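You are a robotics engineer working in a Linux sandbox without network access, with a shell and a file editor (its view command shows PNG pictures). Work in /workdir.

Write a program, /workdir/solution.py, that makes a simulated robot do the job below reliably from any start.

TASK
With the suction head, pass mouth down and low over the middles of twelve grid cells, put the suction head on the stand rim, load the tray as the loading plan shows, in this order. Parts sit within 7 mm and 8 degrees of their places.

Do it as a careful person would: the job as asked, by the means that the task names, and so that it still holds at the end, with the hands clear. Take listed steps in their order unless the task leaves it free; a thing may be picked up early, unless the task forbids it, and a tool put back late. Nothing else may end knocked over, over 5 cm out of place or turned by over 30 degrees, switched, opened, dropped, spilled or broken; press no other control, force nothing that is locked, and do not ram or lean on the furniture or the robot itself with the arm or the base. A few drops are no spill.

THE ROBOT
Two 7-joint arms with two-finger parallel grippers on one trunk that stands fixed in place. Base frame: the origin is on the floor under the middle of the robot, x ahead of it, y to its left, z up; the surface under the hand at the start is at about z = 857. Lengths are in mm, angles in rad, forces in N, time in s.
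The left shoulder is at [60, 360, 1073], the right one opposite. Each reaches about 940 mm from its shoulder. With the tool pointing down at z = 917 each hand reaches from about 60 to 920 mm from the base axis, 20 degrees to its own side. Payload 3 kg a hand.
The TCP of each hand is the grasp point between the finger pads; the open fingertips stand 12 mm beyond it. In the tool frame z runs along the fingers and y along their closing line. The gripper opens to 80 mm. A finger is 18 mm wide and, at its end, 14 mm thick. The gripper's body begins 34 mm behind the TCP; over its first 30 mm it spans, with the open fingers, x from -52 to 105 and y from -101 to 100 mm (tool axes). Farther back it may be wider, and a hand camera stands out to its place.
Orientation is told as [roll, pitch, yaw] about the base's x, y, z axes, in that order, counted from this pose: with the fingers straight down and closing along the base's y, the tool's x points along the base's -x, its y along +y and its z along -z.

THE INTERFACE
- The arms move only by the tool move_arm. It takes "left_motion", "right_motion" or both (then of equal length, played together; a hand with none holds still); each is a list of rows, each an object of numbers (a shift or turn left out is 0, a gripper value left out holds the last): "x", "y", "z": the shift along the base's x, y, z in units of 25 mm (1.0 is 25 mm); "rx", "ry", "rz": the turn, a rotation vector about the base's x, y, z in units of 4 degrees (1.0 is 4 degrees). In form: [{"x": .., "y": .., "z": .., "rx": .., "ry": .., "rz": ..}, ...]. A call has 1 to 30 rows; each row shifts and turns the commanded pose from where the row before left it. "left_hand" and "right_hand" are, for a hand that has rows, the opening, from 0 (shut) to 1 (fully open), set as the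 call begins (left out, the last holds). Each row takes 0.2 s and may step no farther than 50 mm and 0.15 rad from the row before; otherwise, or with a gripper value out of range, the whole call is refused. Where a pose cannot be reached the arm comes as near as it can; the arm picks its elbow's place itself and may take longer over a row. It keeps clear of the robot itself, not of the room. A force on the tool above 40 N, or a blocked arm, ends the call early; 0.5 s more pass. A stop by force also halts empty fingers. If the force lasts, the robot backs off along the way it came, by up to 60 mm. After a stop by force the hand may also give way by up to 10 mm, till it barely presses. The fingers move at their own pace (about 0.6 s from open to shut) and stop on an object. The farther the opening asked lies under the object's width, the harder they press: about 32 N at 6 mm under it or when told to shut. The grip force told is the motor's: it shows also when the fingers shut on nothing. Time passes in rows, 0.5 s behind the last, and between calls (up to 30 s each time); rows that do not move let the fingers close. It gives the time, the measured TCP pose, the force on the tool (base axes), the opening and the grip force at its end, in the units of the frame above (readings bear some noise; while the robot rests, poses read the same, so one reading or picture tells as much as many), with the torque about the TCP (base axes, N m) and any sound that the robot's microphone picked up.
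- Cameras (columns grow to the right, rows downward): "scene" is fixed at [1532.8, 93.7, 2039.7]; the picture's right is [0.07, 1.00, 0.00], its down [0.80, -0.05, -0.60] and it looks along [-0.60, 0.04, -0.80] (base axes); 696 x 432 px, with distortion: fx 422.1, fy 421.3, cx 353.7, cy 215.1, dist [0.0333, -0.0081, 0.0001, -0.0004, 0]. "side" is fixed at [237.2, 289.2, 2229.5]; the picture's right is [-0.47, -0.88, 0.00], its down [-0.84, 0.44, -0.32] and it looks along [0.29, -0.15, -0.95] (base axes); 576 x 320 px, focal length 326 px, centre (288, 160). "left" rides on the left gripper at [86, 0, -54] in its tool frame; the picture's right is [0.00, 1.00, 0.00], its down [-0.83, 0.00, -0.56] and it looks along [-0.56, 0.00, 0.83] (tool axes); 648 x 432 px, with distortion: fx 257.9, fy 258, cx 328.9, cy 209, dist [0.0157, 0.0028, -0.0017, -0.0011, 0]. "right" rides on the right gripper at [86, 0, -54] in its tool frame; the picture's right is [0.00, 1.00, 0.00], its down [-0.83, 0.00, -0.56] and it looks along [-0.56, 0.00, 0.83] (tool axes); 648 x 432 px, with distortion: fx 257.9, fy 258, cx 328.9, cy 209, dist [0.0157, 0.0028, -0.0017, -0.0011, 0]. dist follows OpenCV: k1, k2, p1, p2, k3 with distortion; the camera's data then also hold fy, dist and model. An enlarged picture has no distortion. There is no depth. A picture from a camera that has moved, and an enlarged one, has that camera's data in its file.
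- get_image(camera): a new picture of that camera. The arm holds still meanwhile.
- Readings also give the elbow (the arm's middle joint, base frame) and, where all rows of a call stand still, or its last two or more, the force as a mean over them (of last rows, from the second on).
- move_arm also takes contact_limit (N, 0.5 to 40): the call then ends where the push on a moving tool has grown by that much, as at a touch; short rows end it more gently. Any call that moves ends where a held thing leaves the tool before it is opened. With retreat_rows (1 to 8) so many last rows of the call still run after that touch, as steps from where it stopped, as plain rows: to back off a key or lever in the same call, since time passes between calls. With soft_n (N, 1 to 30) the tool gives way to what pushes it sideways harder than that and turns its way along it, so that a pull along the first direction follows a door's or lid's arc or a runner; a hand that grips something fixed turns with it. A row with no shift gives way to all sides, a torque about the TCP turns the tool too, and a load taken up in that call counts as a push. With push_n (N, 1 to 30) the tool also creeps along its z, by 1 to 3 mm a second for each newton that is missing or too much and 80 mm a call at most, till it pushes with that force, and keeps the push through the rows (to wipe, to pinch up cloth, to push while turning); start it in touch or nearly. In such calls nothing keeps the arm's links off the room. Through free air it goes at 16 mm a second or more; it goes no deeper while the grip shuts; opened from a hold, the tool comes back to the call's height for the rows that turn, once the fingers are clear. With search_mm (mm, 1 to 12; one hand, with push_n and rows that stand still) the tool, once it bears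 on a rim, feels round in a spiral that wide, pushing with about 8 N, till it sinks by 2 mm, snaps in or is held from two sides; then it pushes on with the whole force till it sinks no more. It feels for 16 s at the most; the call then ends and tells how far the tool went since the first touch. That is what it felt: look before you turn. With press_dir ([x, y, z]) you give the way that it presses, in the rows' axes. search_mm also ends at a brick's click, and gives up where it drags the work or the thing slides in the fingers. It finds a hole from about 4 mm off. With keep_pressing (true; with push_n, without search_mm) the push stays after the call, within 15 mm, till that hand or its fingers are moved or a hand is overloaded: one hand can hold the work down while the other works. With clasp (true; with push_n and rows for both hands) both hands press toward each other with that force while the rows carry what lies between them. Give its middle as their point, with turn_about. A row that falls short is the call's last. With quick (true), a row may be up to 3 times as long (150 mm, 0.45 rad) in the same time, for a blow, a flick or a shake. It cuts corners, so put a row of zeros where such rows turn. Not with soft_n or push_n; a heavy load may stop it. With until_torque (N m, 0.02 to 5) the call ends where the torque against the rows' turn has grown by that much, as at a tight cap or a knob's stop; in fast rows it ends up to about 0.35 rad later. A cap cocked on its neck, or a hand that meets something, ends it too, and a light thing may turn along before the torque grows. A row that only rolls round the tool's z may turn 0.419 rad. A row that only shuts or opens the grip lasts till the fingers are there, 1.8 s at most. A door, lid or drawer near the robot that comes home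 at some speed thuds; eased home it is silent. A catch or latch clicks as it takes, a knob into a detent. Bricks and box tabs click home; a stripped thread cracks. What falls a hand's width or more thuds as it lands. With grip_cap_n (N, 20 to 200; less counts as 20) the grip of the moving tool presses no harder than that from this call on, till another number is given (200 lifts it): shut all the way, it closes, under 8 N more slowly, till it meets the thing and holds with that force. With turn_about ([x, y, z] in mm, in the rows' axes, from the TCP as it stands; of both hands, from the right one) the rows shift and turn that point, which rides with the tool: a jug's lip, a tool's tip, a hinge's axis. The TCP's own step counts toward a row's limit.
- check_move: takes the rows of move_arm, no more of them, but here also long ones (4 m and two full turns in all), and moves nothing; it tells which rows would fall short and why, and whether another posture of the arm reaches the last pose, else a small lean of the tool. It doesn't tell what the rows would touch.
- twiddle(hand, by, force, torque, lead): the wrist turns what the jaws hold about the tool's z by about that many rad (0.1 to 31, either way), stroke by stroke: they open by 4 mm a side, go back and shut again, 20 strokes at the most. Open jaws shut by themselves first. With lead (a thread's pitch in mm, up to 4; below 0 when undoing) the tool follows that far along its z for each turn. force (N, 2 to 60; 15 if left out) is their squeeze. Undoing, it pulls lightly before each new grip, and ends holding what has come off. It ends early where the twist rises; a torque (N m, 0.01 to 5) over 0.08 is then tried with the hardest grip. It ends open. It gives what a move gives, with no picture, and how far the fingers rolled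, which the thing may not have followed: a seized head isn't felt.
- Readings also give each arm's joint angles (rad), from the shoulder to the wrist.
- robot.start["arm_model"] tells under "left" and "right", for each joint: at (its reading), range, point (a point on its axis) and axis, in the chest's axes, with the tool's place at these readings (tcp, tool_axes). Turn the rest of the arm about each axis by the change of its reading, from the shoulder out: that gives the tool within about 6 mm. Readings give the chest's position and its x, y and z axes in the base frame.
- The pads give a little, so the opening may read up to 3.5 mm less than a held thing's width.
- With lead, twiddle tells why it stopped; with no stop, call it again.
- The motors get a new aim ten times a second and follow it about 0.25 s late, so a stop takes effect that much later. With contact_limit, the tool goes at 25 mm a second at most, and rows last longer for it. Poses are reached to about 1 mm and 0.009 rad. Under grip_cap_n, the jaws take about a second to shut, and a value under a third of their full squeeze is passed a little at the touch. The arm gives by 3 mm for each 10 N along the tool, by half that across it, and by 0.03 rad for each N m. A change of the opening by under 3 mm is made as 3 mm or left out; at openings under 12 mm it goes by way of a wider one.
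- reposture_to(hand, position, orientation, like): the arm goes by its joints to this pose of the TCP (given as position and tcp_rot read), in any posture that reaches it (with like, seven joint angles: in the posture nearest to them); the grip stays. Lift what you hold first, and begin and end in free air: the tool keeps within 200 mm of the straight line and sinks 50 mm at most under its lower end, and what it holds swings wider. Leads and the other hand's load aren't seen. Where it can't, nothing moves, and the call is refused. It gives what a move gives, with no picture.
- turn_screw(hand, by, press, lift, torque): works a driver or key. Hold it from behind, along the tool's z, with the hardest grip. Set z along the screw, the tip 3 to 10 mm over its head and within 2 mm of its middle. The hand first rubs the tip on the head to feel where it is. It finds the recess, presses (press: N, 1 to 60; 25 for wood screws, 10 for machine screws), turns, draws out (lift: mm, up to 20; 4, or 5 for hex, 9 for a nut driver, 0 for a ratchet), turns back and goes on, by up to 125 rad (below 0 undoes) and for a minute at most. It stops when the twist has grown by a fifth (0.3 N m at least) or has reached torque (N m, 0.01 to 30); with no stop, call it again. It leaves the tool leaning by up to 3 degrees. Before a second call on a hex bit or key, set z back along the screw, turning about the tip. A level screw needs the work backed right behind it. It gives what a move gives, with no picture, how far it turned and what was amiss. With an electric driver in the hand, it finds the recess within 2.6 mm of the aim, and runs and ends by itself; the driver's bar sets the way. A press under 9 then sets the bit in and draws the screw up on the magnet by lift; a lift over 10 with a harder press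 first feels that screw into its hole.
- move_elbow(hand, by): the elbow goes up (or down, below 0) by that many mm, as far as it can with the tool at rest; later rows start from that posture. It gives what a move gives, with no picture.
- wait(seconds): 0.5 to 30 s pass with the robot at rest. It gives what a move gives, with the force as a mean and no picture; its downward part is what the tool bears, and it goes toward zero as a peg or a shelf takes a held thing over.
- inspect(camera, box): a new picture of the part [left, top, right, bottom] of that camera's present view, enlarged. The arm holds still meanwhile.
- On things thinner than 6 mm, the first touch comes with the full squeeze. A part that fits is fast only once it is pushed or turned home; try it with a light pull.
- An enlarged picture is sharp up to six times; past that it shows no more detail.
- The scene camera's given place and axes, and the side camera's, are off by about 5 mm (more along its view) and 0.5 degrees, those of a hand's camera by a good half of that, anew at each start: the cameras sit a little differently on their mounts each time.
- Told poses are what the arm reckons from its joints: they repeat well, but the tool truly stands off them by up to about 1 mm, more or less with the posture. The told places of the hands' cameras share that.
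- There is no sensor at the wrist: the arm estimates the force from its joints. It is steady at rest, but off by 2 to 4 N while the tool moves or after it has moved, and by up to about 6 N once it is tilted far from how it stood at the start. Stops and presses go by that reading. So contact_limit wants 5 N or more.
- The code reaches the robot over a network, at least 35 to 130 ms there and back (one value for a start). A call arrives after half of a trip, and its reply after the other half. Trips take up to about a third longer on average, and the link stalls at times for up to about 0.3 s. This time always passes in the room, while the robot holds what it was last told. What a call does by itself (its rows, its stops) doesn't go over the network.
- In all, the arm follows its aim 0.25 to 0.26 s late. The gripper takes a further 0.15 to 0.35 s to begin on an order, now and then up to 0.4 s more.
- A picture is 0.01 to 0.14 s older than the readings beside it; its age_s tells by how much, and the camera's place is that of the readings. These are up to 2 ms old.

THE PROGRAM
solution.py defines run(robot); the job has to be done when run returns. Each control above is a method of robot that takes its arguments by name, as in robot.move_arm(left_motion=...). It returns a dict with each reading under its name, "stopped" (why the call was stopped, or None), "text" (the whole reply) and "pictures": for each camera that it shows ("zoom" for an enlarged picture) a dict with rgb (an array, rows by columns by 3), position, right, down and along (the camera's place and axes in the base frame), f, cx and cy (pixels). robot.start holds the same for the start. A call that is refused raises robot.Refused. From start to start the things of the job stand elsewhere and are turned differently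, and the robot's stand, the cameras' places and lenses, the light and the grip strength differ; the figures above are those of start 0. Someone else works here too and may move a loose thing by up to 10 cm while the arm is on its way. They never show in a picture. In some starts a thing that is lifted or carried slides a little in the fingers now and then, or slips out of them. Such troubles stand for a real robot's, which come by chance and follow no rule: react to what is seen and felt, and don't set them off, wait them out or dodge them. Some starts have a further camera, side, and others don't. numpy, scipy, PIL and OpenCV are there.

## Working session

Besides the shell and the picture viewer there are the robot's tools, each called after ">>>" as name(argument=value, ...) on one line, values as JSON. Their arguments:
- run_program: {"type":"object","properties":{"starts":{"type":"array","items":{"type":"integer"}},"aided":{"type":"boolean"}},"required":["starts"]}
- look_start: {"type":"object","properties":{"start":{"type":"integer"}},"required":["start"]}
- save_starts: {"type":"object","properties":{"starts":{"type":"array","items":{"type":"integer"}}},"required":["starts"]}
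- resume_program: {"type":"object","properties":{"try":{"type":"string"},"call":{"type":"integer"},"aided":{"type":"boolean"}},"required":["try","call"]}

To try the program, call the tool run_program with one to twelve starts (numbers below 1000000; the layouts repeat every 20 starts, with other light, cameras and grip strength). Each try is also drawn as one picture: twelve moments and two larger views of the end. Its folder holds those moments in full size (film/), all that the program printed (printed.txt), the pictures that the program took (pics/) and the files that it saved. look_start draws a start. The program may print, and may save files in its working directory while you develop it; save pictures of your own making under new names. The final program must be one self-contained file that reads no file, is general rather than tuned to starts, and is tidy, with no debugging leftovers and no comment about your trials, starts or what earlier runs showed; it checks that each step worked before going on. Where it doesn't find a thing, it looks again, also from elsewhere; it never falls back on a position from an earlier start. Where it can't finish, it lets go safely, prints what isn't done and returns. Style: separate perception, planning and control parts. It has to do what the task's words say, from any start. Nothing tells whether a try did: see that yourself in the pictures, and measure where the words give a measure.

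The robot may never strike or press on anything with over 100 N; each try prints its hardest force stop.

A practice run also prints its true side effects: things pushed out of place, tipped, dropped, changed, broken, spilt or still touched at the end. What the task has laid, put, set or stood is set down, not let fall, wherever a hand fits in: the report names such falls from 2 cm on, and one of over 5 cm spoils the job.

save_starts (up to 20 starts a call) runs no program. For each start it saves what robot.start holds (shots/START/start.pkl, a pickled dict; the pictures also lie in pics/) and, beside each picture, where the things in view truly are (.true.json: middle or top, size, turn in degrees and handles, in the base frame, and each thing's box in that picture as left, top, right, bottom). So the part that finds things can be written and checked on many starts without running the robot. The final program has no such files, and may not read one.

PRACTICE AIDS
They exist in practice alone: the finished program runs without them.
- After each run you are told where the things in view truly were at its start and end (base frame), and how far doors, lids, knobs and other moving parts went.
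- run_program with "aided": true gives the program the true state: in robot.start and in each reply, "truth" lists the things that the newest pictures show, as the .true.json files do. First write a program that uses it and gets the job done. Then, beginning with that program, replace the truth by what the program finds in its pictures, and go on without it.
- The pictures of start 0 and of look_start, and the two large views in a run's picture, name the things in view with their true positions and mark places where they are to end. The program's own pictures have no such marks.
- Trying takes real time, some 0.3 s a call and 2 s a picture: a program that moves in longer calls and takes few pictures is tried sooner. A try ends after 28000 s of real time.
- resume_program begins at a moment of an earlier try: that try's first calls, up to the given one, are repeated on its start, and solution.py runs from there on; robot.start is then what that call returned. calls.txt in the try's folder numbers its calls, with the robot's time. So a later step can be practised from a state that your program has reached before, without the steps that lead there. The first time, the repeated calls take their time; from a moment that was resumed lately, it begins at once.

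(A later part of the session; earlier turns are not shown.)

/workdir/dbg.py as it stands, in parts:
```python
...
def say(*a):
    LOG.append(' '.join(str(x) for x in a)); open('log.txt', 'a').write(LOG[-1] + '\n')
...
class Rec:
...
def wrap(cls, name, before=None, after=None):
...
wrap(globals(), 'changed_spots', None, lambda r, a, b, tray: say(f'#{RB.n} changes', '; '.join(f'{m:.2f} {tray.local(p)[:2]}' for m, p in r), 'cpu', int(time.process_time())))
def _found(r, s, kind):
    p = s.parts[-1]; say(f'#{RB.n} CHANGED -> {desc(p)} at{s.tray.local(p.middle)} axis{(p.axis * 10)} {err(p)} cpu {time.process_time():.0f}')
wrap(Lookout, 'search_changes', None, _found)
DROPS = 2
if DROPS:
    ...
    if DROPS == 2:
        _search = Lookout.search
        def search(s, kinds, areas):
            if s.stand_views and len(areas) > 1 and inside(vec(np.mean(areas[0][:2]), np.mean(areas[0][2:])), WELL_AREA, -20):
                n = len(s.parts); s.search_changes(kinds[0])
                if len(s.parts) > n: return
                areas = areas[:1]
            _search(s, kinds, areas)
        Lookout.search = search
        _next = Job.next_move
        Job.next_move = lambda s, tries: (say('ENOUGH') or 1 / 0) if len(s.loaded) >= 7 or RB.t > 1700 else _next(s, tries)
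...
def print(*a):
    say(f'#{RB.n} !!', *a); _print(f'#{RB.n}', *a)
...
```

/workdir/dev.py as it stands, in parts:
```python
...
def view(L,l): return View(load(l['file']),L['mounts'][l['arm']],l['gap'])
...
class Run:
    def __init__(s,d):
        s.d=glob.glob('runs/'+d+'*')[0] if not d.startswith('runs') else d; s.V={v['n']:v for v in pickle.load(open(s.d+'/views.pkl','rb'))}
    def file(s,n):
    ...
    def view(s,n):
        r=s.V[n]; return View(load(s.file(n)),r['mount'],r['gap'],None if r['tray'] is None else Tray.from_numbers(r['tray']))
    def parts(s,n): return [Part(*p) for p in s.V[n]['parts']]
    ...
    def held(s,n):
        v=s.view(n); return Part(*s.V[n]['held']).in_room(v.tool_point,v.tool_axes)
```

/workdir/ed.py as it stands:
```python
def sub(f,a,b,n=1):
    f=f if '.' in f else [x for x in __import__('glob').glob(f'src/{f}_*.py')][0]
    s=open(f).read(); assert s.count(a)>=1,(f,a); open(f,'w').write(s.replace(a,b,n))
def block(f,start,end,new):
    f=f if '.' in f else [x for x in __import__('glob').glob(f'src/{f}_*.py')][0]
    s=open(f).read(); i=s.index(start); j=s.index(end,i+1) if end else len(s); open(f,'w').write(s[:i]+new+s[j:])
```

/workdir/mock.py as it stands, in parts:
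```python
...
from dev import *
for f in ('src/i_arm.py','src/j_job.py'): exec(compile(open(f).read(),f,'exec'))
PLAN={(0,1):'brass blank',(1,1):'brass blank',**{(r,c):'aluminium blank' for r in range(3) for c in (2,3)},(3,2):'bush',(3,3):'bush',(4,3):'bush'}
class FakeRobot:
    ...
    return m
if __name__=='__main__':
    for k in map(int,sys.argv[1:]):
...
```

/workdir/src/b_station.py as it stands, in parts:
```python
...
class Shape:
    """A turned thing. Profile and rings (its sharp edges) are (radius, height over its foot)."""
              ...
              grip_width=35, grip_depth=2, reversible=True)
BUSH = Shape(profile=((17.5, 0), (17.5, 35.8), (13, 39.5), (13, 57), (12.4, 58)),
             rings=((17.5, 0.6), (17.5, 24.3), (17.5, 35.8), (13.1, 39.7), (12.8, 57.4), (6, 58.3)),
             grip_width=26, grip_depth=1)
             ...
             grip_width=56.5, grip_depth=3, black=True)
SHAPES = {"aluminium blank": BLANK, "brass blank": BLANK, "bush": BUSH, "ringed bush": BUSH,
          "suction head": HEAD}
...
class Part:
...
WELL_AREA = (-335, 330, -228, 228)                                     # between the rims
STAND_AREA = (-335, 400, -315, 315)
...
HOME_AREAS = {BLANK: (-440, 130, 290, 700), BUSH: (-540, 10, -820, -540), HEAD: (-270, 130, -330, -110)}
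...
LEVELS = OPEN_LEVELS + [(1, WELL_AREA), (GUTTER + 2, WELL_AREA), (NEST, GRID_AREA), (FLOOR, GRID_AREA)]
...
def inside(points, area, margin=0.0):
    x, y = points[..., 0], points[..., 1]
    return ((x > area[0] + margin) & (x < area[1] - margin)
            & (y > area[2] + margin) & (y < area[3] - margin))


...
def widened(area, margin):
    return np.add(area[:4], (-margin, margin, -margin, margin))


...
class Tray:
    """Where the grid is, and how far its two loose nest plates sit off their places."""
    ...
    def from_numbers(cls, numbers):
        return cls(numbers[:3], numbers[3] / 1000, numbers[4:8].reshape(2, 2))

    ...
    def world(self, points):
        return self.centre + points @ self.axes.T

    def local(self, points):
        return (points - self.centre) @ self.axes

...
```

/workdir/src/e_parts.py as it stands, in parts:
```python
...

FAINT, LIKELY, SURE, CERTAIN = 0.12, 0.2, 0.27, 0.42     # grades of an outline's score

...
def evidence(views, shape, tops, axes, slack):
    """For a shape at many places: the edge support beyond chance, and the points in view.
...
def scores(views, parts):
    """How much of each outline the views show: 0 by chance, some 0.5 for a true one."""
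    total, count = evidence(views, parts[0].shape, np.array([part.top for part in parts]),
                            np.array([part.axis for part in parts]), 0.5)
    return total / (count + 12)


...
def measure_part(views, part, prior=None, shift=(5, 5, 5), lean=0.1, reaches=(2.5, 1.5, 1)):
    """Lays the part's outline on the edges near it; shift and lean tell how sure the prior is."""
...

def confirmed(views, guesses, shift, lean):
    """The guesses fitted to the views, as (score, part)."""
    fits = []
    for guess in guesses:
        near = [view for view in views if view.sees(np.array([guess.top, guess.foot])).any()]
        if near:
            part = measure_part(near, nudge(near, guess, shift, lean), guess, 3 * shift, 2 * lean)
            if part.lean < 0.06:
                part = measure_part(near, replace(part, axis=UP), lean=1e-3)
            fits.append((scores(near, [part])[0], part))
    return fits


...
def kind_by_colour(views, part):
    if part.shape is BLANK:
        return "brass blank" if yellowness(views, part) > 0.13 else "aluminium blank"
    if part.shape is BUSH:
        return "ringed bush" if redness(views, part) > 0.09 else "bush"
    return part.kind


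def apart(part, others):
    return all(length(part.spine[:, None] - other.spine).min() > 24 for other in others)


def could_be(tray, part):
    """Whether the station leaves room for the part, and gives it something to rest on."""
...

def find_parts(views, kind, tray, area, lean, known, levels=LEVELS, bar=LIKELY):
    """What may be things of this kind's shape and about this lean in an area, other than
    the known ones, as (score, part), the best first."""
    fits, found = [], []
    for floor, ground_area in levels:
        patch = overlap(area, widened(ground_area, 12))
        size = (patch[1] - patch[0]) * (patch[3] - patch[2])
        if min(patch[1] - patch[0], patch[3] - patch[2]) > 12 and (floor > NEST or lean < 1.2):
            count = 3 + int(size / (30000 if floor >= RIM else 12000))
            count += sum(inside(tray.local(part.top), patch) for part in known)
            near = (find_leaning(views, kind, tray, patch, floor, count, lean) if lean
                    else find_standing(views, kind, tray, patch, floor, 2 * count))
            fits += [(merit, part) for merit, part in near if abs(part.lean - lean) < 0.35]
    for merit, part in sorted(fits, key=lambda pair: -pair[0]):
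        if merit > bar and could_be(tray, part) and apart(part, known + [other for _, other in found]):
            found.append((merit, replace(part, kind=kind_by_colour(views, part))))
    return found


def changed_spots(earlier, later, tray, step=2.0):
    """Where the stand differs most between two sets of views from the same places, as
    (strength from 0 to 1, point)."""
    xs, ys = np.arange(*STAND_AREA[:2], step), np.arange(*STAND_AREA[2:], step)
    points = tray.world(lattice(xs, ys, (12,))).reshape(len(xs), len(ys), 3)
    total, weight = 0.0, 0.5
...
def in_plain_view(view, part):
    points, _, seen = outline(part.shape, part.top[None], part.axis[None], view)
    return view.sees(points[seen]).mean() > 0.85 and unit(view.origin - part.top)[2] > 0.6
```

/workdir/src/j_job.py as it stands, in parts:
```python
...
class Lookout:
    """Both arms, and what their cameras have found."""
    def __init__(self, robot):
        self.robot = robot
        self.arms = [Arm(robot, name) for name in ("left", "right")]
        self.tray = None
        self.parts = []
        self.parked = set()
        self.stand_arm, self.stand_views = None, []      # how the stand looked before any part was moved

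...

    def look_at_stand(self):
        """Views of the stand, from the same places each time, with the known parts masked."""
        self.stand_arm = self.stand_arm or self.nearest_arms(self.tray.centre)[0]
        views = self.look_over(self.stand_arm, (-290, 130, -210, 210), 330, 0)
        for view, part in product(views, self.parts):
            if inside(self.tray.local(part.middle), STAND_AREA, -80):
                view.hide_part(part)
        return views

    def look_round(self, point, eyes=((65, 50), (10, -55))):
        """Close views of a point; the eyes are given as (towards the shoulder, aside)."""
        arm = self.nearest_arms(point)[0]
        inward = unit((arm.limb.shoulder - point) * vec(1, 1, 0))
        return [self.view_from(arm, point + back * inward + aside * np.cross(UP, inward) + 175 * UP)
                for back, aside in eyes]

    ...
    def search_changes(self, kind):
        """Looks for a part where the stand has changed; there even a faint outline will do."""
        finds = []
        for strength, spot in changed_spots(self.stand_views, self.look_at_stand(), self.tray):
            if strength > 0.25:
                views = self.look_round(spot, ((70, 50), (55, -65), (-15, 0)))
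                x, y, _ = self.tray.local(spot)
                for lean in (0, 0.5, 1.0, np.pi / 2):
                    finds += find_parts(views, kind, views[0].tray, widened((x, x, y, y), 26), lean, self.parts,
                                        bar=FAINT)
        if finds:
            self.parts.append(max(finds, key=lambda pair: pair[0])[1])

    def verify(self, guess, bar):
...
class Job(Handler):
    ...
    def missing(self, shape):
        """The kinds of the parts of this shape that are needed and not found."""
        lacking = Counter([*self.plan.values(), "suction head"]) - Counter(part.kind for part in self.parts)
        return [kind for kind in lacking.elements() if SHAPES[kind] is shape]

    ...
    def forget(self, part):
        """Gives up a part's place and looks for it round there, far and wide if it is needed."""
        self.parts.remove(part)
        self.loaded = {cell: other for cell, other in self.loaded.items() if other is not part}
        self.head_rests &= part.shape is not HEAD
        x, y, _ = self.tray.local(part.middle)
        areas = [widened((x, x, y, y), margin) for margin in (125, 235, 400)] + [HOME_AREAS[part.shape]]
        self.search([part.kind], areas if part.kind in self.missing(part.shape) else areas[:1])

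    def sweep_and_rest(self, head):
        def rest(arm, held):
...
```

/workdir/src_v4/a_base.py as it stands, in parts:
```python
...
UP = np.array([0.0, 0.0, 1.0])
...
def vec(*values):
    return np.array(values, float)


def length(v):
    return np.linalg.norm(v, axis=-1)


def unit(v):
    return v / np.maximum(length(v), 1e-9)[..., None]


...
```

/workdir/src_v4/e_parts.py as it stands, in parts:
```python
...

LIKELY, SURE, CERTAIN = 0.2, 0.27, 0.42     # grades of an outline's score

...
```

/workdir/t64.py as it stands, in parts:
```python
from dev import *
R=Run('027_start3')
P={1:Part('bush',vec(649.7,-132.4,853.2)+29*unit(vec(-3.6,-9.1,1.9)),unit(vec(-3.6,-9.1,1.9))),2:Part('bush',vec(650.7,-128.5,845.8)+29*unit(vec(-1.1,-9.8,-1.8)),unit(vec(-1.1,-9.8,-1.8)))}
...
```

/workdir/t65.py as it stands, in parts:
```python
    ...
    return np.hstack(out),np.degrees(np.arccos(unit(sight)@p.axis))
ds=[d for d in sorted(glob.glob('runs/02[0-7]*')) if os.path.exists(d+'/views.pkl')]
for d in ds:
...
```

View /workdir/v/a.png

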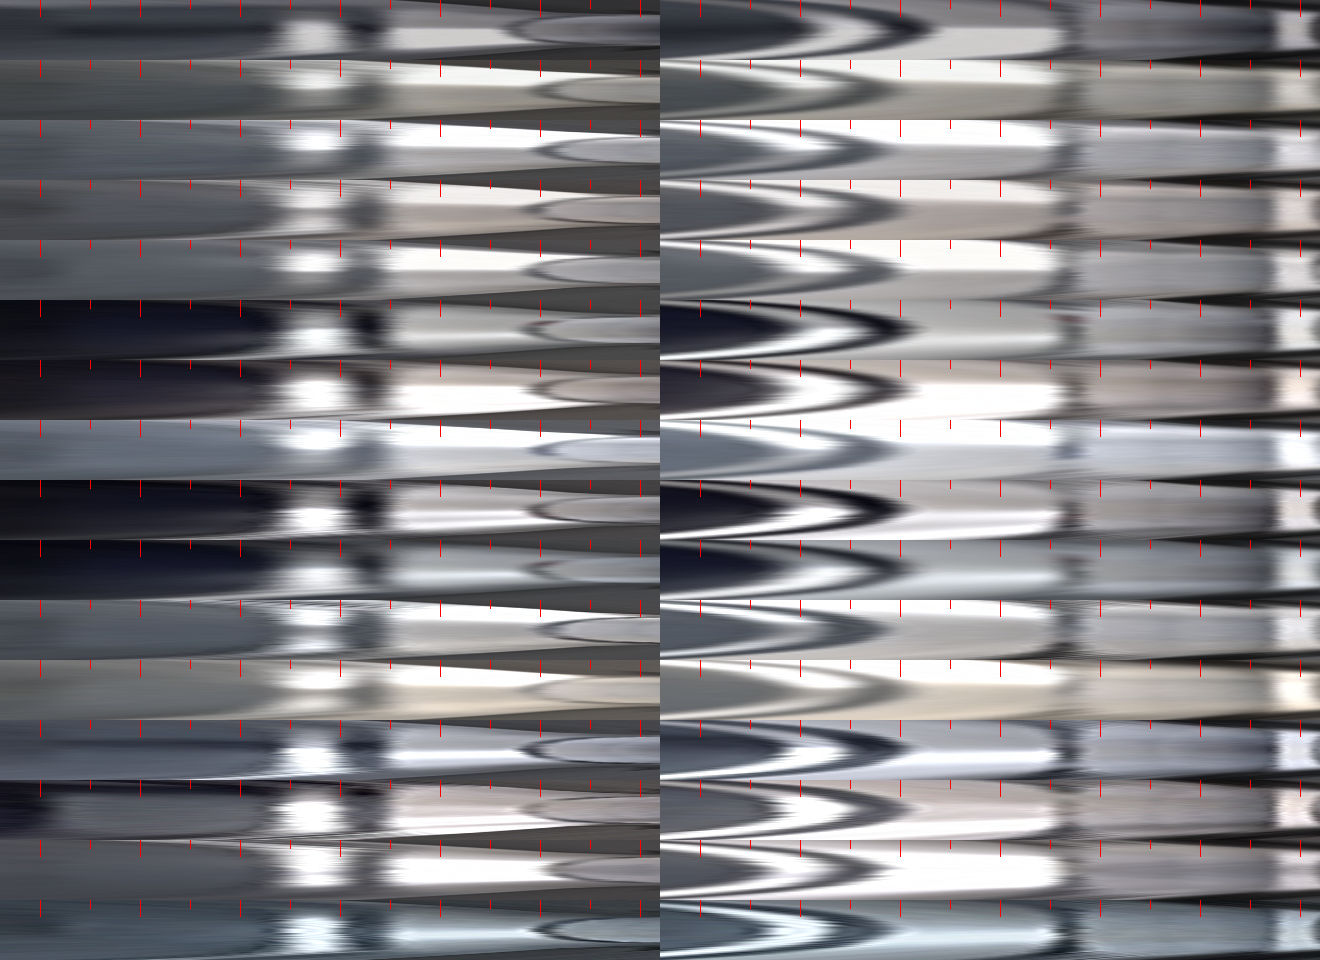

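```bash
cd /workdir; cat > t66.py <<'E'
from dev import *
import os
def things(r):
    T=r['truth']
    if not T: return []
    return [t for t in (T['things'] if isinstance(T,dict) else T) if 'bush' in t.get('name','') and 'centre' in t]
cases={'held':[],'near':[],'far':[]}
ds=[d for d in sorted(glob.glob('runs/02[0-7]*')) if os.path.exists(d+'/views.pkl')]
rng=np.random.default_rng(0)
for d in ds:
    R=Run(d); c={'held':[],'near':[],'far':[]}
    for n,r in R.V.items():
        if not n: continue
        T=things(r)
        if r['held'] and 'bush' in r['held'][0]: c['held'].append((n,None))
        elif not r['held'] and r['tray'] is not None:
            for k,p in enumerate(r['parts']):
                if p[0]=='bush' and p[2][2]>0.99 and p[1][2]>880: c['near'].append((n,k))
    for n,_ in [c['held'][i] for i in rng.permutation(len(c['held']))[:3]]:
        v=R.view(n); cases['held'].append((v,R.held(n),things(R.V[n])))
    got=Counter()
    for i in rng.permutation(len(c['near']))[:40]:
        n,k=c['near'][i]; v=R.view(n); p=R.parts(n)[k]
        if in_plain_view(v,p):
            key='near' if length(v.origin-p.top)<200 else 'far'
            if got[key]<3: got[key]+=1; cases[key].append((v,p,things(R.V[n])))
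R=Run('027_start3')
ly=[([R.view(k) for k in (162,164,166)],Part('bush',vec(649.7,-132.4,853.2)+29*unit(vec(-3.6,-9.1,1.9)),unit(vec(-3.6,-9.1,1.9)))),([R.view(k) for k in (193,195,197)],Part('bush',vec(650.7,-128.5,845.8)+29*unit(vec(-1.1,-9.8,-1.8)),unit(vec(-1.1,-9.8,-1.8))))]
print({k:len(v) for k,v in cases.items()})
old=BUSH
def mk(sh,nk,extra=(),bore=((6,58.3),),g=24.4):
    return replace(old,profile=((17.5,0),(17.5,sh),(13,nk),(13,57),(12.4,58)),rings=((17.5,0.6),(17.5,g),*extra,(17.5,sh),(13.1,nk+0.2),(12.8,57.4),*bore))
for name,s in (('old',old),('34.4/37',mk(34.4,37)),('+28.7',mk(34.4,37,((17.5,28.7),))),('34.4/36',mk(34.4,36)),('35/37.5',mk(35,37.5)),('34.4/38',mk(34.4,38)),('33.8/37',mk(33.8,37))):
    SHAPES['bush']=SHAPES['ringed bush']=s; out=[]
    for key,cs in cases.items():
        S,E=[],[]
        for v,p,T in cs:
            q=measure_part([v],p,p,(3,3,0.3),0.012); S.append(scores([v],[q])[0])
            if T:
                e=min((q.middle-t['centre'] for t in T),key=length)
                if length(e)<6: E.append(e)
        out.append(f'{key} s{np.median(S):.3f} lo{np.percentile(S,10):.3f} e{np.mean(length(np.array(E)[:,:2])):.2f}')
    print(name,' | '.join(out),[round(confirmed(vs,[p],vec(1,1,1),0.03)[0][0],2) for vs,p in ly])
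E
time python t66.py
```

```text
{'held': 57, 'near': 55, 'far': 9}
old held s0.463 lo0.345 e1.05 | near s0.445 lo0.384 e0.90 | far s0.412 lo0.397 e1.31 [np.float64(0.29), np.float64(0.24)]
34.4/37 held s0.442 lo0.334 e1.01 | near s0.442 lo0.393 e0.87 | far s0.455 lo0.416 e1.32 [np.float64(0.37), np.float64(0.3)]
+28.7 held s0.432 lo0.334 e1.00 | near s0.442 lo0.384 e0.97 | far s0.463 lo0.436 e1.36 [np.float64(0.34), np.float64(0.31)]
34.4/36 held s0.449 lo0.331 e1.03 | near s0.447 lo0.399 e0.89 | far s0.455 lo0.420 e1.34 [np.float64(0.36), np.float64(0.3)]
35/37.5 held s0.454 lo0.338 e1.00 | near s0.442 lo0.392 e0.98 | far s0.452 lo0.413 e1.32 [np.float64(0.36), np.float64(0.29)]
34.4/38 held s0.455 lo0.342 e1.00 | near s0.437 lo0.390 e0.87 | far s0.442 lo0.405 e1.30 [np.float64(0.36), np.float64(0.29)]
33.8/37 held s0.441 lo0.336 e1.02 | near s0.431 lo0.387 e0.86 | far s0.448 lo0.411 e1.30 [np.float64(0.36), np.float64(0.28)]
real	1m46.185s
user	1m40.275s
sys	0m5.311s
```

```bash
cd /workdir; python - <<'E'
from ed import *
sub('b','''BUSH = Shape(profile=((17.5, 0), (17.5, 35.8), (13, 39.5), (13, 57), (12.4, 58)),
             rings=((17.5, 0.6), (17.5, 24.3), (17.5, 35.8), (13.1, 39.7), (12.8, 57.4), (6, 58.3)),''','''BUSH = Shape(profile=((17.5, 0), (17.5, 34.6), (13, 37), (13, 57), (12.4, 58)),
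             rings=((17.5, 0.6), (17.5, 24.4), (17.5, 34.6), (13.1, 37.2), (12.8, 57.4), (6, 58.3)),''')
E
grep -n "35\.8\|39\.5\|39\.7" src/*.py; for s in 16 3 10; do echo == $s; grep -h "changes\|CHANGED\|TEST DROP" runs/027_start$s/log.txt | cut -c1-190; done
```

```text
== 16
#74 TEST DROP at [  14.7 -178.9   68.2]
#84 changes 0.62 [ -27. -135.]; 0.56 [-319. -265.]; 0.27 [-189. -263.] cpu 107
#104 CHANGED -> bush top[776.9 -86.8 897.4] lean 0 at[ -26.4 -136.3   26.3] axis[-0. -0. 10.] err[ 0.9  0.2 -0.6] true tilt 0 cpu 183
#134 TEST DROP at [-169.3 -172.5   84.7]
#144 changes 0.78 [-191. -181.]; 0.58 [-319. -267.]; 0.27 [-193. -263.] cpu 192
#167 CHANGED -> bush top[ 583.4 -105.4  845.8] lean 93 at[-199.3 -175.9    6.5] axis[-7.1  7.1 -0.5] err[0.9 0.2 0.2] true tilt 93 cpu 247
#221 TEST DROP at [-55.6 151.   76.3]
#231 changes 0.81 [-95. 189.]; 0.78 [-335. -295.]; 0.50 [-83. 313.] cpu 256
#254 CHANGED -> alumi top[709.5 268.4 872.5] lean 61 at[-95.4 192.2  16.9] axis[0.2 8.7 4.8] err[-0.1  0.2 -1. ] true tilt 60 cpu 303
#304 TEST DROP at [-294.5  -38.9  103.1]
#314 changes 0.68 [-269.    9.]; 0.53 [-81. 313.]; 0.31 [-335. -245.] cpu 312
#333 CHANGED -> alumi top[542.3  61.6 891.2] lean 0 at[-259.3   12.4   20.7] axis[-0.  0. 10.] err[-0.7  0.6 -0.8] true tilt 0 cpu 351
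#362 TEST DROP at [-158.4  157.2   80.5]
#375 changes 0.85 [-145.  193.]; 0.55 [-83. 313.]; 0.24 [-201.   -7.] cpu 357
#387 CHANGED -> brass top[658.  272.  874.7] lean 59 at[-144.8  196.5   18.6] axis[-0.5  8.5  5.2] err[-0.5  0.3 -0.8] true tilt 56 cpu 381
#434 TEST DROP at [-289.1  -44.1   99.4]
#446 changes 0.68 [-281.  -17.]; 0.53 [-81. 313.]; 0.27 [-201.   -9.] cpu 390
#464 CHANGED -> alumi top[481.9  52.8 846.2] lean 90 at[-293.4  -11.1    5.9] axis[-8.8  4.7  0.1] err[-0.6 -0.2  0. ] true tilt 90 cpu 441
#512 TEST DROP at [-138.4 -166.6   82.2]
#523 changes 0.78 [-335. -291.]; 0.68 [-169. -177.]; 0.50 [-81. 313.] cpu 449
#546 CHANGED -> bush top[623.4 -93.5 853.7] lean 81 at[-167.9 -169.3    9.2] axis[-3.6  9.2  1.5] err[ 0.7 -0.2 -0.6] true tilt 83 cpu 533
== 3
#73 TEST DROP at [-104.6 -166.8   85.6]
#83 changes 0.72 [ -95. -173.]; 0.04 [-321.  -87.]; 0.03 [305. 137.] cpu 110
#91 CHANGED -> bush top[706.9 -78.3 854.6] lean 80 at[ -93.4 -155.2   10.1] axis[-1.1  9.8  1.7] err[ 1.1 -0.7 -1.2] true tilt 81 cpu 136
#144 TEST DROP at [-118.  -165.9   70.5]
#158 changes 0.73 [-149. -179.]; 0.27 [-205.    7.]; 0.17 [-235.  189.] cpu 148
#173 CHANGED -> bush top[ 641.1 -153.9  844.5] lean 87 at[-151.1 -175.4    4. ] axis[-3.8 -9.3  0.5] err[  3.    5.  -10.9] true tilt 80 cpu 220
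#190 changes 0.70 [-153. -179.]; 0.11 [-201.   -3.]; 0.07 [  13. -109.] cpu 222
#197 CHANGED -> bush top[833.5 -47.6 852.2] lean 0 at[ 30.4 -95.6 -16. ] axis[-0. -0. 10.] err[ 0.6 -0.5 -0.8] true tilt 0 cpu 257
#234 TEST DROP at [-53.8 192.1  89. ]
#244 changes 0.71 [-91. 143.]; 0.70 [-153. -179.]; 0.70 [-87. 183.] cpu 463
#264 CHANGED -> alumi top[718.5 183.9 862.1] lean 74 at[-86.1 162.4  12.8] axis[ 0.8 -9.6  2.7] err[ 0.2  0.7 -0. ] true tilt 74 cpu 506
#313 TEST DROP at [-274.8   89.4  111.4]
#323 changes 0.74 [-335.   71.]; 0.71 [-153. -179.]; 0.63 [-57. 313.] cpu 516
#349 CHANGED -> alumi top[480.3 119.5 886. ] lean 11 at[-316.3   69.4   15.7] axis[-1.8  0.1  9.8] err[ 0.8  0.2 -1.5] true tilt 10 cpu 555
#382 TEST DROP at [-152.7  156.1   79.4]
#392 changes 0.84 [-163.  191.]; 0.71 [-153. -179.]; 0.63 [-59. 313.] cpu 561
#413 CHANGED -> brass top[624.6 254.2 846.5] lean 95 at[-158.   184.     9.5] axis[-6.9  7.2 -0.8] err[1.3 0.6 1. ] true tilt 94 cpu 597
#459 TEST DROP at [-206.9  176.5   88.7]
#469 changes 0.70 [-153. -179.]; 0.63 [-57. 313.]; 0.62 [-251.  153.] cpu 605
#489 CHANGED -> alumi top[554.6 225.4 849.2] lean 90 at[-247.9  145.5    7.6] axis[ 0. 10.  0.] err[0.6 1.4 0.1] true tilt 90 cpu 653
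#538 TEST DROP at [-149.3 -149.2   76.6]
#549 changes 0.74 [-179. -175.]; 0.71 [-127. -183.]; 0.62 [-57. 313.] cpu 663
#570 CHANGED -> bush top[ 676.4 -135.4  885.3] lean 0 at[-127.1 -185.3   15.4] axis[-0.  0. 10.] err[ 0.4 -0.4 -1.7] true tilt 0 cpu 749
== 10
#128 TEST DROP at [-79.9 167.6  88. ]
#138 changes 0.84 [-49. 187.]; 0.07 [ 49. -43.]; 0.04 [-211.   89.] cpu 159
#144 CHANGED -> alumi top[723.2 348.2 845.9] lean 90 at[-50.2 191.1   6.4] axis[-9.7  2.5  0. ] err[ 0.3 -0.3 -0.2] true tilt 90 cpu 177
#208 TEST DROP at [-273.6  -57.1   91.4]
#218 changes 0.72 [-255.  -13.]; 0.13 [-49. -43.]; 0.06 [ 47. -41.] cpu 188
#224 CHANGED -> alumi top[551.6 123.2 891.2] lean 0 at[-251.2  -25.    22. ] axis[ 0.  0. 10.] err[ 0.6  0.2 -0.8] true tilt 0 cpu 202
#255 TEST DROP at [-152.8  165.9   84.4]
#265 changes 0.84 [-105.  187.]; 0.68 [-151.  313.]; 0.18 [-49. -41.] cpu 208
#277 CHANGED -> brass top[700.9 331.9 890.3] lean 7 at[-102.3  180.7   20.8] axis[0.2 1.1 9.9] err[-0.6  0.5 -0.5] true tilt 8 cpu 240
#307 TEST DROP at [-278.3   14.5  110.9]
#317 changes 0.73 [-281.   17.]; 0.66 [-151.  313.]; 0.20 [-177.   55.] cpu 248
#332 CHANGED -> alumi top[521.6 165.1 889. ] lean 5 at[-278.3   16.6   19.3] axis[-0.9  0.  10. ] err[ 0.5 -0.  -1.9] true tilt 6 cpu 270
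#350 changes 0.73 [-283.   15.]; 0.68 [-151.  313.]; 0.19 [-177.   55.] cpu 273
#362 CHANGED -> alumi top[520.3 162.7 888. ] lean 0 at[-282.5   14.3   18.2] axis[-0. -0. 10.] err[ 0.3 -0.3 -1. ] true tilt 0 cpu 295
#394 TEST DROP at [-368.1 -364.8  111.4]
#433 TEST DROP at [-215.3  179.    89.3]
#443 changes 0.68 [-151.  313.]; 0.64 [-247.  205.]; 0.24 [-51. -43.] cpu 328
#455 CHANGED -> alumi top[561.9 344.2 887.9] lean 0 at[-241.   196.2   18.4] axis[ 0.  0. 10.] err[-0.1  0.2 -1.1] true tilt 0 cpu 353
```

```bash
cd /workdir; cat > t67.py <<'E'
from dev import *
import re
def cases():
    out=[]
    for s in (3,16,10):
        R=Run(f'027_start{s}'); ns=[n for n in R.V if n]
        for line in open(R.d+'/log.txt'):
            m=re.match(r'#(\d+) changes (.*) cpu',line)
            if not m: continue
            n=int(m[1]); k=ns.index(max(x for x in ns if x<=n)); far=ns[k-3:k+1]; k+=1
            for sp in m[2].split(';'):
                st,x,y=[float(a) for a in re.findall(r'-?\d+\.\d*',sp)]
                if st>0.25:
                    close=ns[k:k+3]; k+=3
                    if not inside(vec(x,y),WELL_AREA,-5): continue
                    r=R.V[close[-1]]; tray=Tray.from_numbers(r['tray']); spot=tray.world(vec(x,y,12))
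                    T=r['truth']; T=[t for t in (T['things'] if isinstance(T,dict) else T) if 'centre' in t and ('bush' in t['name'] or 'blank' in t['name'])]
                    t=min(T,key=lambda t:length((vec(*t['centre'])-spot)[:2]))
                    real=length((vec(*t['centre'])-spot)[:2])<35
                    out.append(dict(R=R,s=s,far=far,close=close,spot=spot,t=t if real else None,kind='bush' if not real or 'bush' in t['name'] else 'aluminium blank',st=st))
    seen=[];res=[]
    for c in out:
        key=(c['s'],tuple(c['t']['centre']) if c['t'] else tuple(c['spot'].round()))
        if key not in seen: seen.append(key); res.append(c)
    return res
def report(fn,only=None):
    for c in cases():
        if only and not only(c): continue
        R=c['R']; close=[R.view(n) for n in c['close']]; far=[R.view(n) for n in c['far']]
        t0=time.process_time(); finds=sorted(fn(close,far,c['kind'],c['spot'],R.parts(c['close'][-1])),key=lambda p:-p[0])
        t=c['t']; txt='; '.join(f"s{m:.2f} lean {np.degrees(p.lean):.0f}"+(f" e{length(p.middle-t['centre']):.1f}" if t else '') for m,p in finds[:3])
        print(c['s'],c['close'][0],c['kind'][:4],f"st{c['st']}",'tilt',t and t['tilt'],'->',txt,f'cpu {time.process_time()-t0:.0f}',flush=True)
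def old(close,far,kind,spot,known):
    tray=close[0].tray; x,y,_=tray.local(spot); finds=[]
    for lean in (0,0.5,1.0,np.pi/2): finds+=find_parts(close,kind,tray,widened((x,x,y,y),26),lean,known,bar=FAINT)
    return finds
if __name__=='__main__': report(old,lambda c:c['kind']=='bush')
E
time python t67.py
```

```text
3 87 bush st0.72 tilt 81 -> s0.29 lean 80 e1.9 cpu 36
3 162 bush st0.73 tilt 80 ->  cpu 37
3 169 bush st0.27 tilt None -> s0.14 lean 90 cpu 65
3 193 bush st0.7 tilt 101 -> s0.30 lean 101 e2.0 cpu 39
3 553 bush st0.74 tilt 101 -> s0.31 lean 101 e1.5 cpu 36
3 559 bush st0.71 tilt 0 -> s0.45 lean 0 e1.6; s0.17 lean 16 e8.9; s0.12 lean 91 e40.6 cpu 36
16 88 bush st0.62 tilt 0 -> s0.44 lean 0 e1.0; s0.21 lean 18 e10.0; s0.15 lean 91 e38.2 cpu 64
16 148 bush st0.78 tilt 93 -> s0.33 lean 93 e1.1 cpu 36
16 460 bush st0.27 tilt None ->  cpu 61
16 535 bush st0.68 tilt 83 -> s0.35 lean 82 e0.9; s0.17 lean 71 e2.7; s0.12 lean 19 e19.5 cpu 38
real	7m36.848s
user	7m32.985s
sys	0m0.312s
```

```bash
cd /workdir; cat > t68.py <<'E'
from t67 import *
def find_anyhow(views, kind, spot, count=6):
    shape, rng = SHAPES[kind], np.random.default_rng(0)
    middles = spot + rng.uniform(-1, 1, (N0, 3)) * vec(24, 24, 16)
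    axes = unit(rng.normal(size=middles.shape))
    for slack, shift in STAGES:
        totals = evidence(views, shape, middles + axes * shape.height / 2, axes, slack)[0]
        best = []
        for k in np.argsort(-totals)[:1500]:
            if all((length(middles[best] - middles[k]) + 30 * length(axes[best] - axes[k]) > 2.5 * shift)): best.append(k)
        best = np.repeat(best[:KEEP], 60)
        fresh = (np.arange(len(best)) % 60 > 0)[:, None]
        middles = middles[best] + fresh * shift * rng.normal(size=(len(best), 3))
        axes = unit(axes[best] + fresh * shift / 25 * rng.normal(size=(len(best), 3)))
    guesses = [Part(kind, m + a * shape.height / 2, a) for m, a in zip(middles[::60], axes[::60])][:count]
    return confirmed(views, guesses, vec(1.5, 1.5, 2), 0.07)
def new(close,far,kind,spot,known):
    tray=close[0].tray; found=[]
    for m,p in sorted(find_anyhow(close,kind,spot),key=lambda p:-p[0]):
        if could_be(tray,p) and apart(p,known+[q for _,q in found]): found.append((m,p))
    return found
N0=int(sys.argv[1]); KEEP=int(sys.argv[2]); STAGES=eval(sys.argv[3])
report(new,lambda c:c['kind']=='bush' or len(sys.argv)>4)
E
(python t68.py 20000 60 "((4,3.5),(3,2.5),(2,2),(1.5,2))" > o1.txt &
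python t68.py 20000 60 "((2.5,3.5),(2,2.5),(1.5,2),(1,2))" > o2.txt; wait); cat o1.txt; echo; cat o2.txt
```

```text
3 87 bush st0.72 tilt 81 -> s0.29 lean 80 e1.8 cpu 20
3 162 bush st0.73 tilt 80 -> s0.37 lean 79 e1.1 cpu 20
3 169 bush st0.27 tilt None -> s0.14 lean 90 cpu 20
3 193 bush st0.7 tilt 101 -> s0.30 lean 101 e2.0 cpu 20
3 553 bush st0.74 tilt 101 -> s0.31 lean 101 e1.5 cpu 21
3 559 bush st0.71 tilt 0 -> s0.45 lean 0 e1.6 cpu 21
16 88 bush st0.62 tilt 0 -> s0.44 lean 0 e1.0 cpu 22
16 148 bush st0.78 tilt 93 -> s0.33 lean 93 e1.1 cpu 20
16 460 bush st0.27 tilt None -> s0.13 lean 85 cpu 20
16 535 bush st0.68 tilt 83 -> s0.36 lean 82 e0.9 cpu 20

3 87 bush st0.72 tilt 81 -> s0.29 lean 80 e1.8 cpu 20
3 162 bush st0.73 tilt 80 -> s0.37 lean 79 e1.1 cpu 20
3 169 bush st0.27 tilt None -> s0.14 lean 90 cpu 20
3 193 bush st0.7 tilt 101 -> s0.30 lean 101 e2.0 cpu 20
3 553 bush st0.74 tilt 101 -> s0.31 lean 101 e1.5 cpu 21
3 559 bush st0.71 tilt 0 -> s0.45 lean 0 e1.7 cpu 21
16 88 bush st0.62 tilt 0 -> s0.44 lean 0 e1.0 cpu 22
16 148 bush st0.78 tilt 93 -> s0.33 lean 93 e1.1 cpu 20
16 460 bush st0.27 tilt None -> s0.13 lean 83 cpu 20
16 535 bush st0.68 tilt 83 -> s0.35 lean 82 e0.9 cpu 20
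```

```bash
cd /workdir; (python t68.py 20000 60 "((3,3.5),(2.5,2.5),(2,2),(1.5,2))" all > o1.txt &
python t68.py 6000 40 "((3,3.5),(2.5,2.5),(2,2),(1.5,2))" all > o2.txt; wait); paste -d'|' o1.txt <(cut -d'>' -f2 o2.txt)
```

```text
3 87 bush st0.72 tilt 81 -> s0.29 lean 80 e1.8 cpu 22| s0.29 lean 80 e1.8 cpu 12
3 162 bush st0.73 tilt 80 -> s0.37 lean 79 e1.1 cpu 20| s0.37 lean 79 e1.1 cpu 12
3 169 bush st0.27 tilt None -> s0.14 lean 90 cpu 19| s0.14 lean 90 cpu 11
3 193 bush st0.7 tilt 101 -> s0.30 lean 101 e2.0 cpu 19| s0.30 lean 101 e2.0 cpu 11
3 246 alum st0.71 tilt 74 -> s0.47 lean 74 e0.7 cpu 9| s0.47 lean 74 e0.7 cpu 6
3 325 alum st0.74 tilt 10 -> s0.56 lean 169 e1.9 cpu 9| s0.57 lean 11 e1.8 cpu 5
3 394 alum st0.84 tilt 94 -> s0.45 lean 84 e1.8 cpu 8| s0.45 lean 84 e1.8 cpu 5
3 485 alum st0.62 tilt 90 -> s0.45 lean 90 e1.5 cpu 9| s0.45 lean 90 e1.5 cpu 5
3 553 bush st0.74 tilt 101 -> s0.31 lean 101 e1.5 cpu 19| s0.30 lean 101 e1.4 cpu 11
3 559 bush st0.71 tilt 0 -> s0.45 lean 0 e1.6 cpu 19| s0.45 lean 0 e1.6 cpu 12
16 88 bush st0.62 tilt 0 -> s0.44 lean 0 e1.0 cpu 19| s0.44 lean 0 e1.0 cpu 12
16 148 bush st0.78 tilt 93 -> s0.33 lean 93 e1.1 cpu 18| s0.33 lean 93 e1.1 cpu 11
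16 233 alum st0.81 tilt 60 -> s0.56 lean 61 e1.1 cpu 9| s0.56 lean 61 e1.0 cpu 5
16 316 alum st0.68 tilt 0 -> s0.61 lean 0 e1.2 cpu 9| s0.61 lean 0 e1.2 cpu 6
16 377 alum st0.85 tilt 56 -> s0.62 lean 120 e1.0 cpu 9| s0.62 lean 120 e1.0 cpu 6
16 448 alum st0.68 tilt 90 -> s0.45 lean 89 e0.6 cpu 9| s0.45 lean 89 e0.6 cpu 5
16 460 bush st0.27 tilt None -> s0.13 lean 86 cpu 18| s0.13 lean 83 cpu 11
16 535 bush st0.68 tilt 83 -> s0.35 lean 82 e0.9 cpu 20| s0.36 lean 82 e0.9 cpu 11
10 140 alum st0.84 tilt 90 -> s0.54 lean 90 e0.4 cpu 8| s0.54 lean 90 e0.4 cpu 5
10 220 alum st0.72 tilt 0 -> s0.53 lean 0 e1.1 cpu 8| s0.53 lean 0 e1.1 cpu 6
10 267 alum st0.84 tilt 8 -> s0.54 lean 7 e0.9 cpu 9| s0.54 lean 7 e1.0 cpu 5
10 319 alum st0.73 tilt 6 -> s0.63 lean 175 e2.2 cpu 8| s0.63 lean 175 e2.3 cpu 5
10 352 alum st0.73 tilt 0 -> s0.62 lean 0 e1.1 cpu 9| s0.62 lean 0 e1.1 cpu 5
10 451 alum st0.64 tilt 0 -> s0.58 lean 0 e1.1 cpu 10| s0.58 lean 0 e1.1 cpu 6
```

```bash
cd /workdir; python - <<'E'
from ed import *
sub('e','FAINT, LIKELY, SURE, CERTAIN = 0.12, 0.2, 0.27, 0.42     # grades','LIKELY, SURE, CERTAIN = 0.2, 0.27, 0.42                  # grades')
sub('e','''def confirmed(views, guesses, shift, lean):''','''def find_anyhow(views, kind, spot, count=6, brood=60):
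    """Things of this kind's shape that stand, lean or lie close to a spot, as (score, part).
    Starts from poses scattered all round, and scatters anew round the best distinct ones."""
    shape, chance = SHAPES[kind], np.random.default_rng(0)
    middles = spot + chance.uniform(-25, 25, (20000, 3))
    axes = unit(chance.normal(size=middles.shape))
    for slack, shift in ((3, 3.5), (2.5, 2.5), (2, 2), (1.5, 2)):
        best = []
        for k in np.argsort(-evidence(views, shape, middles + axes * shape.height / 2, axes, slack)[0])[:1500]:
            if (length(middles[best] - middles[k]) + 30 * length(axes[best] - axes[k]) > 2.5 * shift).all():
                best.append(k)
        steps = shift * chance.normal(size=(2, len(best[:50]), brood, 3))
        steps[:, :, 0] = 0
        middles = (middles[best[:50], None] + steps[0]).reshape(-1, 3)
        axes = unit(axes[best[:50], None] + steps[1] / 25).reshape(-1, 3)
    axes *= np.where(shape.reversible & (axes[:, 2:] < 0), -1, 1)
    guesses = [Part(kind, middle + axis * shape.height / 2, axis) for middle, axis in zip(middles, axes)]
    return confirmed(views, guesses[::brood][:count], vec(1.5, 1.5, 2), 0.07)


def confirmed(views, guesses, shift, lean):''')
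sub('e','''def find_parts(views, kind, tray, area, lean, known, levels=LEVELS, bar=LIKELY):
    """What may be things of this kind's shape and about this lean in an area, other than
    the known ones, as (score, part), the best first."""
    fits, found = [], []
''','''def plausible(views, tray, fits, known):
    """The fits that may be real parts other than the known ones, named by colour, the best first."""
    found = []
    for merit, part in sorted(fits, key=lambda pair: -pair[0]):
        if merit > LIKELY and could_be(tray, part) and apart(part, known + [other for _, other in found]):
            found.append((merit, replace(part, kind=kind_by_colour(views, part))))
    return found


def find_parts(views, kind, tray, area, lean, known, levels=LEVELS):
    """What may be new things of this kind's shape and about this lean in an area, as (score, part)."""
    fits = []
''')
sub('e','''    for merit, part in sorted(fits, key=lambda pair: -pair[0]):
        if merit > bar and could_be(tray, part) and apart(part, known + [other for _, other in found]):
            found.append((merit, replace(part, kind=kind_by_colour(views, part))))
    return found


def changed_spots(earlier, later, tray, step=2.0):
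    """Where the stand differs most between two sets of views from the same places, as
    (strength from 0 to 1, point)."""
    xs, ys = np.arange(*STAND_AREA[:2], step), np.arange(*STAND_AREA[2:], step)
''','''    return plausible(views, tray, fits, known)


def changed_spots(earlier, later, tray, step=2.0):
    """Where the well differs most between two sets of views from the same places, as
    (strength from 0 to 1, point)."""
    xs, ys = np.arange(*WELL_AREA[:2], step), np.arange(*WELL_AREA[2:], step)
''')
sub('j','''        """Looks for a part where the stand has changed; there even a faint outline will do."""
        finds = []
        for strength, spot in changed_spots(self.stand_views, self.look_at_stand(), self.tray):
            if strength > 0.25:
                views = self.look_round(spot, ((70, 50), (55, -65), (-15, 0)))
                x, y, _ = self.tray.local(spot)
                for lean in (0, 0.5, 1.0, np.pi / 2):
                    finds += find_parts(views, kind, views[0].tray, widened((x, x, y, y), 26), lean, self.parts,
                                        bar=FAINT)
        if finds:
            self.parts.append(max(finds, key=lambda pair: pair[0])[1])
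''','''        """Looks for a part where the well has changed; tells whether it found one of this kind."""
        finds = []
        for strength, spot in changed_spots(self.well_views, self.look_at_well(), self.tray):
            if strength > 0.3 and not any(merit > SURE for merit, _ in finds):
                views = self.look_round(spot, ((70, 50), (55, -65), (-15, 0)))
                finds += plausible(views, views[0].tray, find_anyhow(views, kind, spot - 6 * UP), self.parts)
        if finds:
            self.parts.append(max(finds, key=lambda pair: pair[0])[1])
        return bool(finds) and self.parts[-1].kind == kind
''')
sub('j','''        areas = [widened((x, x, y, y), margin) for margin in (125, 235, 400)] + [HOME_AREAS[part.shape]]
        self.search([part.kind], areas if part.kind in self.missing(part.shape) else areas[:1])
''','''        areas = [widened((x, x, y, y), margin) for margin in (125, 235, 400)] + [HOME_AREAS[part.shape]]
        if not (inside(vec(x, y), WELL_AREA) and self.search_changes(part.kind)):
            self.search([part.kind], areas if part.kind in self.missing(part.shape) else areas[:1])
''')
s=open('src/j_job.py').read()
s=s.replace('stand_views','well_views').replace('stand_arm','well_arm').replace('look_at_stand','look_at_well').replace("self.well_arm, self.well_views = None, []      # how the stand looked","self.well_arm, self.well_views = None, []        # how the well looked").replace('"""Views of the stand, from','"""Views of the well, from')
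open('src/j_job.py','w').write(s)
d=open('dbg.py').read()
a=d.index("        _search = Lookout.search"); b=d.index("        _next = Job.next_move")
d=d[:a]+d[b:]
d=d.replace("""def _found(r, s, kind):
    p = s.parts[-1]; say(f'#{RB.n} CHANGED -> ""","""def _found(r, s, kind):
    p = s.parts[-1]; say(f'#{RB.n} CHANGED {r} -> """)
d=d.replace("wrap(Lookout, 'search_changes', None, _found)","wrap(Lookout, 'search_changes', None, _found)\nwrap(globals(), 'find_anyhow', None, lambda r, *a: say(f'  #{RB.n} anyhow', ' '.join(f'{m:.2f}' for m, _ in r)))")
open('dbg.py','w').write(d)
E
grep -n "STAND_AREA\|FAINT\|well_" src/*.py; cat > t69.py <<'E'
from t67 import *
report(lambda close,far,kind,spot,known: plausible(close,close[0].tray,find_anyhow(close,kind,spot-6*UP),known))
E
python t69.py
```

```text
src/b_station.py:98:STAND_AREA = (-335, 400, -315, 315)
src/g_motion.py:63:    for area, beyond in ((PLATE_AREA, RAIL), (WELL_AREA, RIM), (STAND_AREA, BENCH)):
src/j_job.py:22:        self.well_arm, self.well_views = None, []        # how the well looked before any part was moved
src/j_job.py:130:        self.well_arm = self.well_arm or self.nearest_arms(self.tray.centre)[0]
src/j_job.py:131:        views = self.look_over(self.well_arm, (-290, 130, -210, 210), 330, 0)
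src/j_job.py:133:            if inside(self.tray.local(part.middle), STAND_AREA, -80):
src/j_job.py:157:            if k == 1 and self.well_views:
src/j_job.py:183:        for strength, spot in changed_spots(self.well_views, self.look_at_well(), self.tray):
src/j_job.py:428:        self.well_views = self.look_at_well()
3 87 bush st0.72 tilt 81 -> s0.29 lean 80 e1.8 cpu 18
3 162 bush st0.73 tilt 80 -> s0.37 lean 79 e1.1 cpu 17
3 169 bush st0.27 tilt None ->  cpu 19
3 193 bush st0.7 tilt 101 -> s0.30 lean 101 e2.0 cpu 18
3 246 alum st0.71 tilt 74 -> s0.47 lean 74 e0.7 cpu 8
3 325 alum st0.74 tilt 10 -> s0.56 lean 11 e1.7 cpu 8
3 394 alum st0.84 tilt 94 -> s0.45 lean 84 e1.8 cpu 9
3 485 alum st0.62 tilt 90 -> s0.45 lean 90 e1.5 cpu 9
3 553 bush st0.74 tilt 101 -> s0.31 lean 101 e1.5 cpu 19
3 559 bush st0.71 tilt 0 -> s0.45 lean 0 e1.6 cpu 19
16 88 bush st0.62 tilt 0 -> s0.44 lean 0 e1.0 cpu 20
16 148 bush st0.78 tilt 93 -> s0.33 lean 93 e1.1 cpu 20
16 233 alum st0.81 tilt 60 -> s0.56 lean 61 e1.0 cpu 9
16 316 alum st0.68 tilt 0 -> s0.61 lean 0 e1.2 cpu 10
16 377 alum st0.85 tilt 56 -> s0.57 lean 59 e1.0 cpu 9
16 448 alum st0.68 tilt 90 -> s0.45 lean 90 e0.6 cpu 9
16 460 bush st0.27 tilt None ->  cpu 21
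16 535 bush st0.68 tilt 83 ->  cpu 21
10 140 alum st0.84 tilt 90 -> s0.54 lean 90 e0.4 cpu 9
10 220 alum st0.72 tilt 0 -> s0.53 lean 0 e1.0 cpu 9
10 267 alum st0.84 tilt 8 -> s0.55 lean 7 e1.0 cpu 10
10 319 alum st0.73 tilt 6 -> s0.62 lean 5 e1.9 cpu 9
10 352 alum st0.73 tilt 0 -> s0.62 lean 0 e1.1 cpu 9
10 451 alum st0.64 tilt 0 -> s0.58 lean 0 e1.1 cpu 10
```

```bash
cd /workdir; cat > t70.py <<'E'
from t67 import *
c=[c for c in cases() if c['s']==16 and c['close'][0]==535][0]
R=c['R']; close=[R.view(n) for n in c['close']]
print(c['t'],c['spot'])
for m,p in find_anyhow(close,'bush',c['spot']-6*UP): print(round(m,2),p.middle-c['t']['centre'],p.axis*10)
E
python t70.py
```

```text
{'name': 'machined bush', 'centre': [633.0, -120.0, 850.0], 'size': [35.0, 35.0, 58.0], 'yaw': -16.0, 'tilt': 83, 'foot_top_z': [826.0, 873.0]} [ 633.8 -127.1  852.6]
0.11 [ 16.5 -19.9 -12.7] [-9.5 -2.1  2.5]
0.12 [ 15.9 -18.9 -11.2] [-9.5 -1.5  2.7]
0.13 [ 15.9 -18.9 -10.8] [-9.5 -1.4  2.7]
0.1 [ 17.9 -20.  -14.3] [-9.5 -2.3  2.2]
0.12 [ 15.9 -19.1 -11. ] [-9.5 -1.6  2.7]
0.13 [ 16.2 -18.9 -11.4] [-9.6 -1.4  2.4]
```

```bash
cd /workdir; cat > t71.py <<'E'
from t67 import *
def fa(views, kind, spot, seed, N0, stages, keep, brood, niche, count=6):
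    shape, chance = SHAPES[kind], np.random.default_rng(seed)
    middles = spot + chance.uniform(-1, 1, (N0, 3))*vec(25,25,22)
    axes = unit(chance.normal(size=middles.shape))
    for slack, shift in stages:
        best = []
        for k in np.argsort(-evidence(views, shape, middles + axes * shape.height / 2, axes, slack)[0])[:4000]:
            if len(best)<keep and (length(middles[best] - middles[k]) + 30 * length(axes[best] - axes[k]) > niche).all():
                best.append(k)
        steps = shift * chance.normal(size=(2, len(best), brood, 3))
        steps[:, :, 0] = 0
        middles = (middles[best, None] + steps[0]).reshape(-1, 3)
        axes = unit(axes[best, None] + steps[1] / 25).reshape(-1, 3)
    return middles[::brood],axes[::brood]
cs=[c for c in cases() if c['kind']=='bush' and c['t'] and c['t']['tilt']>30]
V=[[c['R'].view(n) for n in c['close']] for c in cs]
for arg in sys.argv[1:]:
    t0=time.process_time(); res=[]
    for c,vs in zip(cs,V):
        r=[]
        for seed in range(4):
            m,a=fa(vs,'bush',c['spot']-4*UP,seed,*eval(arg))
            ok=(length(m-c['t']['centre'])<5)&(abs(np.degrees(np.arccos(a[:,2]))-c['t']['tilt'])<12)
            r.append(int(ok.argmax()) if ok.any() else '-')
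        res.append(','.join(map(str,r)))
    print(arg,' | '.join(res),f'cpu {(time.process_time()-t0)/4/len(cs):.0f}',flush=True)
E
(python t71.py "8000,((3,3.5),(2.5,2.5),(2,2),(1.5,2),(1,1)),60,40,16" "8000,((3,3.5),(2.5,3),(2,2.5),(1.5,2),(1,1)),150,20,16" > o1.txt &
python t71.py "8000,((2,3.5),(1.5,2.5),(1.5,2),(1,2),(1,1)),60,40,16" "8000,((3,3.5),(2.5,3),(2,2.5),(1.5,2),(1,1)),80,40,24" > o2.txt; wait); cat o1.txt o2.txt
```

```text
8000,((3,3.5),(2.5,2.5),(2,2),(1.5,2),(1,1)),60,40,16 0,0,2,- | 2,0,0,0 | 0,-,-,- | 0,0,0,0 | 0,0,0,0 | 0,0,0,0 cpu 10
8000,((3,3.5),(2.5,3),(2,2.5),(1.5,2),(1,1)),150,20,16 0,0,-,0 | 0,0,0,0 | -,0,0,0 | 0,0,-,33 | 0,0,0,0 | 0,1,8,4 cpu 8
8000,((2,3.5),(1.5,2.5),(1.5,2),(1,2),(1,1)),60,40,16 0,0,0,0 | 0,0,0,0 | 11,0,-,- | 0,-,-,0 | 0,0,0,0 | 0,0,0,0 cpu 9
8000,((3,3.5),(2.5,3),(2,2.5),(1.5,2),(1,1)),80,40,24 0,0,0,0 | 0,-,4,0 | 0,0,-,- | -,0,0,0 | 0,0,0,0 | -,1,10,7 cpu 9
```

```bash
cd /workdir; sed -i 's/middles = spot + chance.uniform(-1, 1, (N0, 3))\*vec(25,25,22)/middles = spot + chance.normal(size=(N0, 3))*vec(12,12,9)/' t71.py
(python t71.py "25000,((2.5,3),(2,2.5),(1.5,2),(1,1)),150,30,12"  > o1.txt &
python t71.py "25000,((1.5,3),(1.5,2.5),(1,2),(1,1)),150,30,12"  > o2.txt; wait); cat o1.txt o2.txt
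```

```text
25000,((2.5,3),(2,2.5),(1.5,2),(1,1)),150,30,12 0,0,0,0 | 0,0,0,0 | 0,0,0,0 | 0,0,0,0 | 0,0,1,0 | 0,0,0,0 cpu 17
25000,((1.5,3),(1.5,2.5),(1,2),(1,1)),150,30,12 0,0,0,0 | 0,0,0,0 | 0,0,0,0 | 0,0,0,0 | 0,0,0,0 | 0,0,0,0 cpu 17
```

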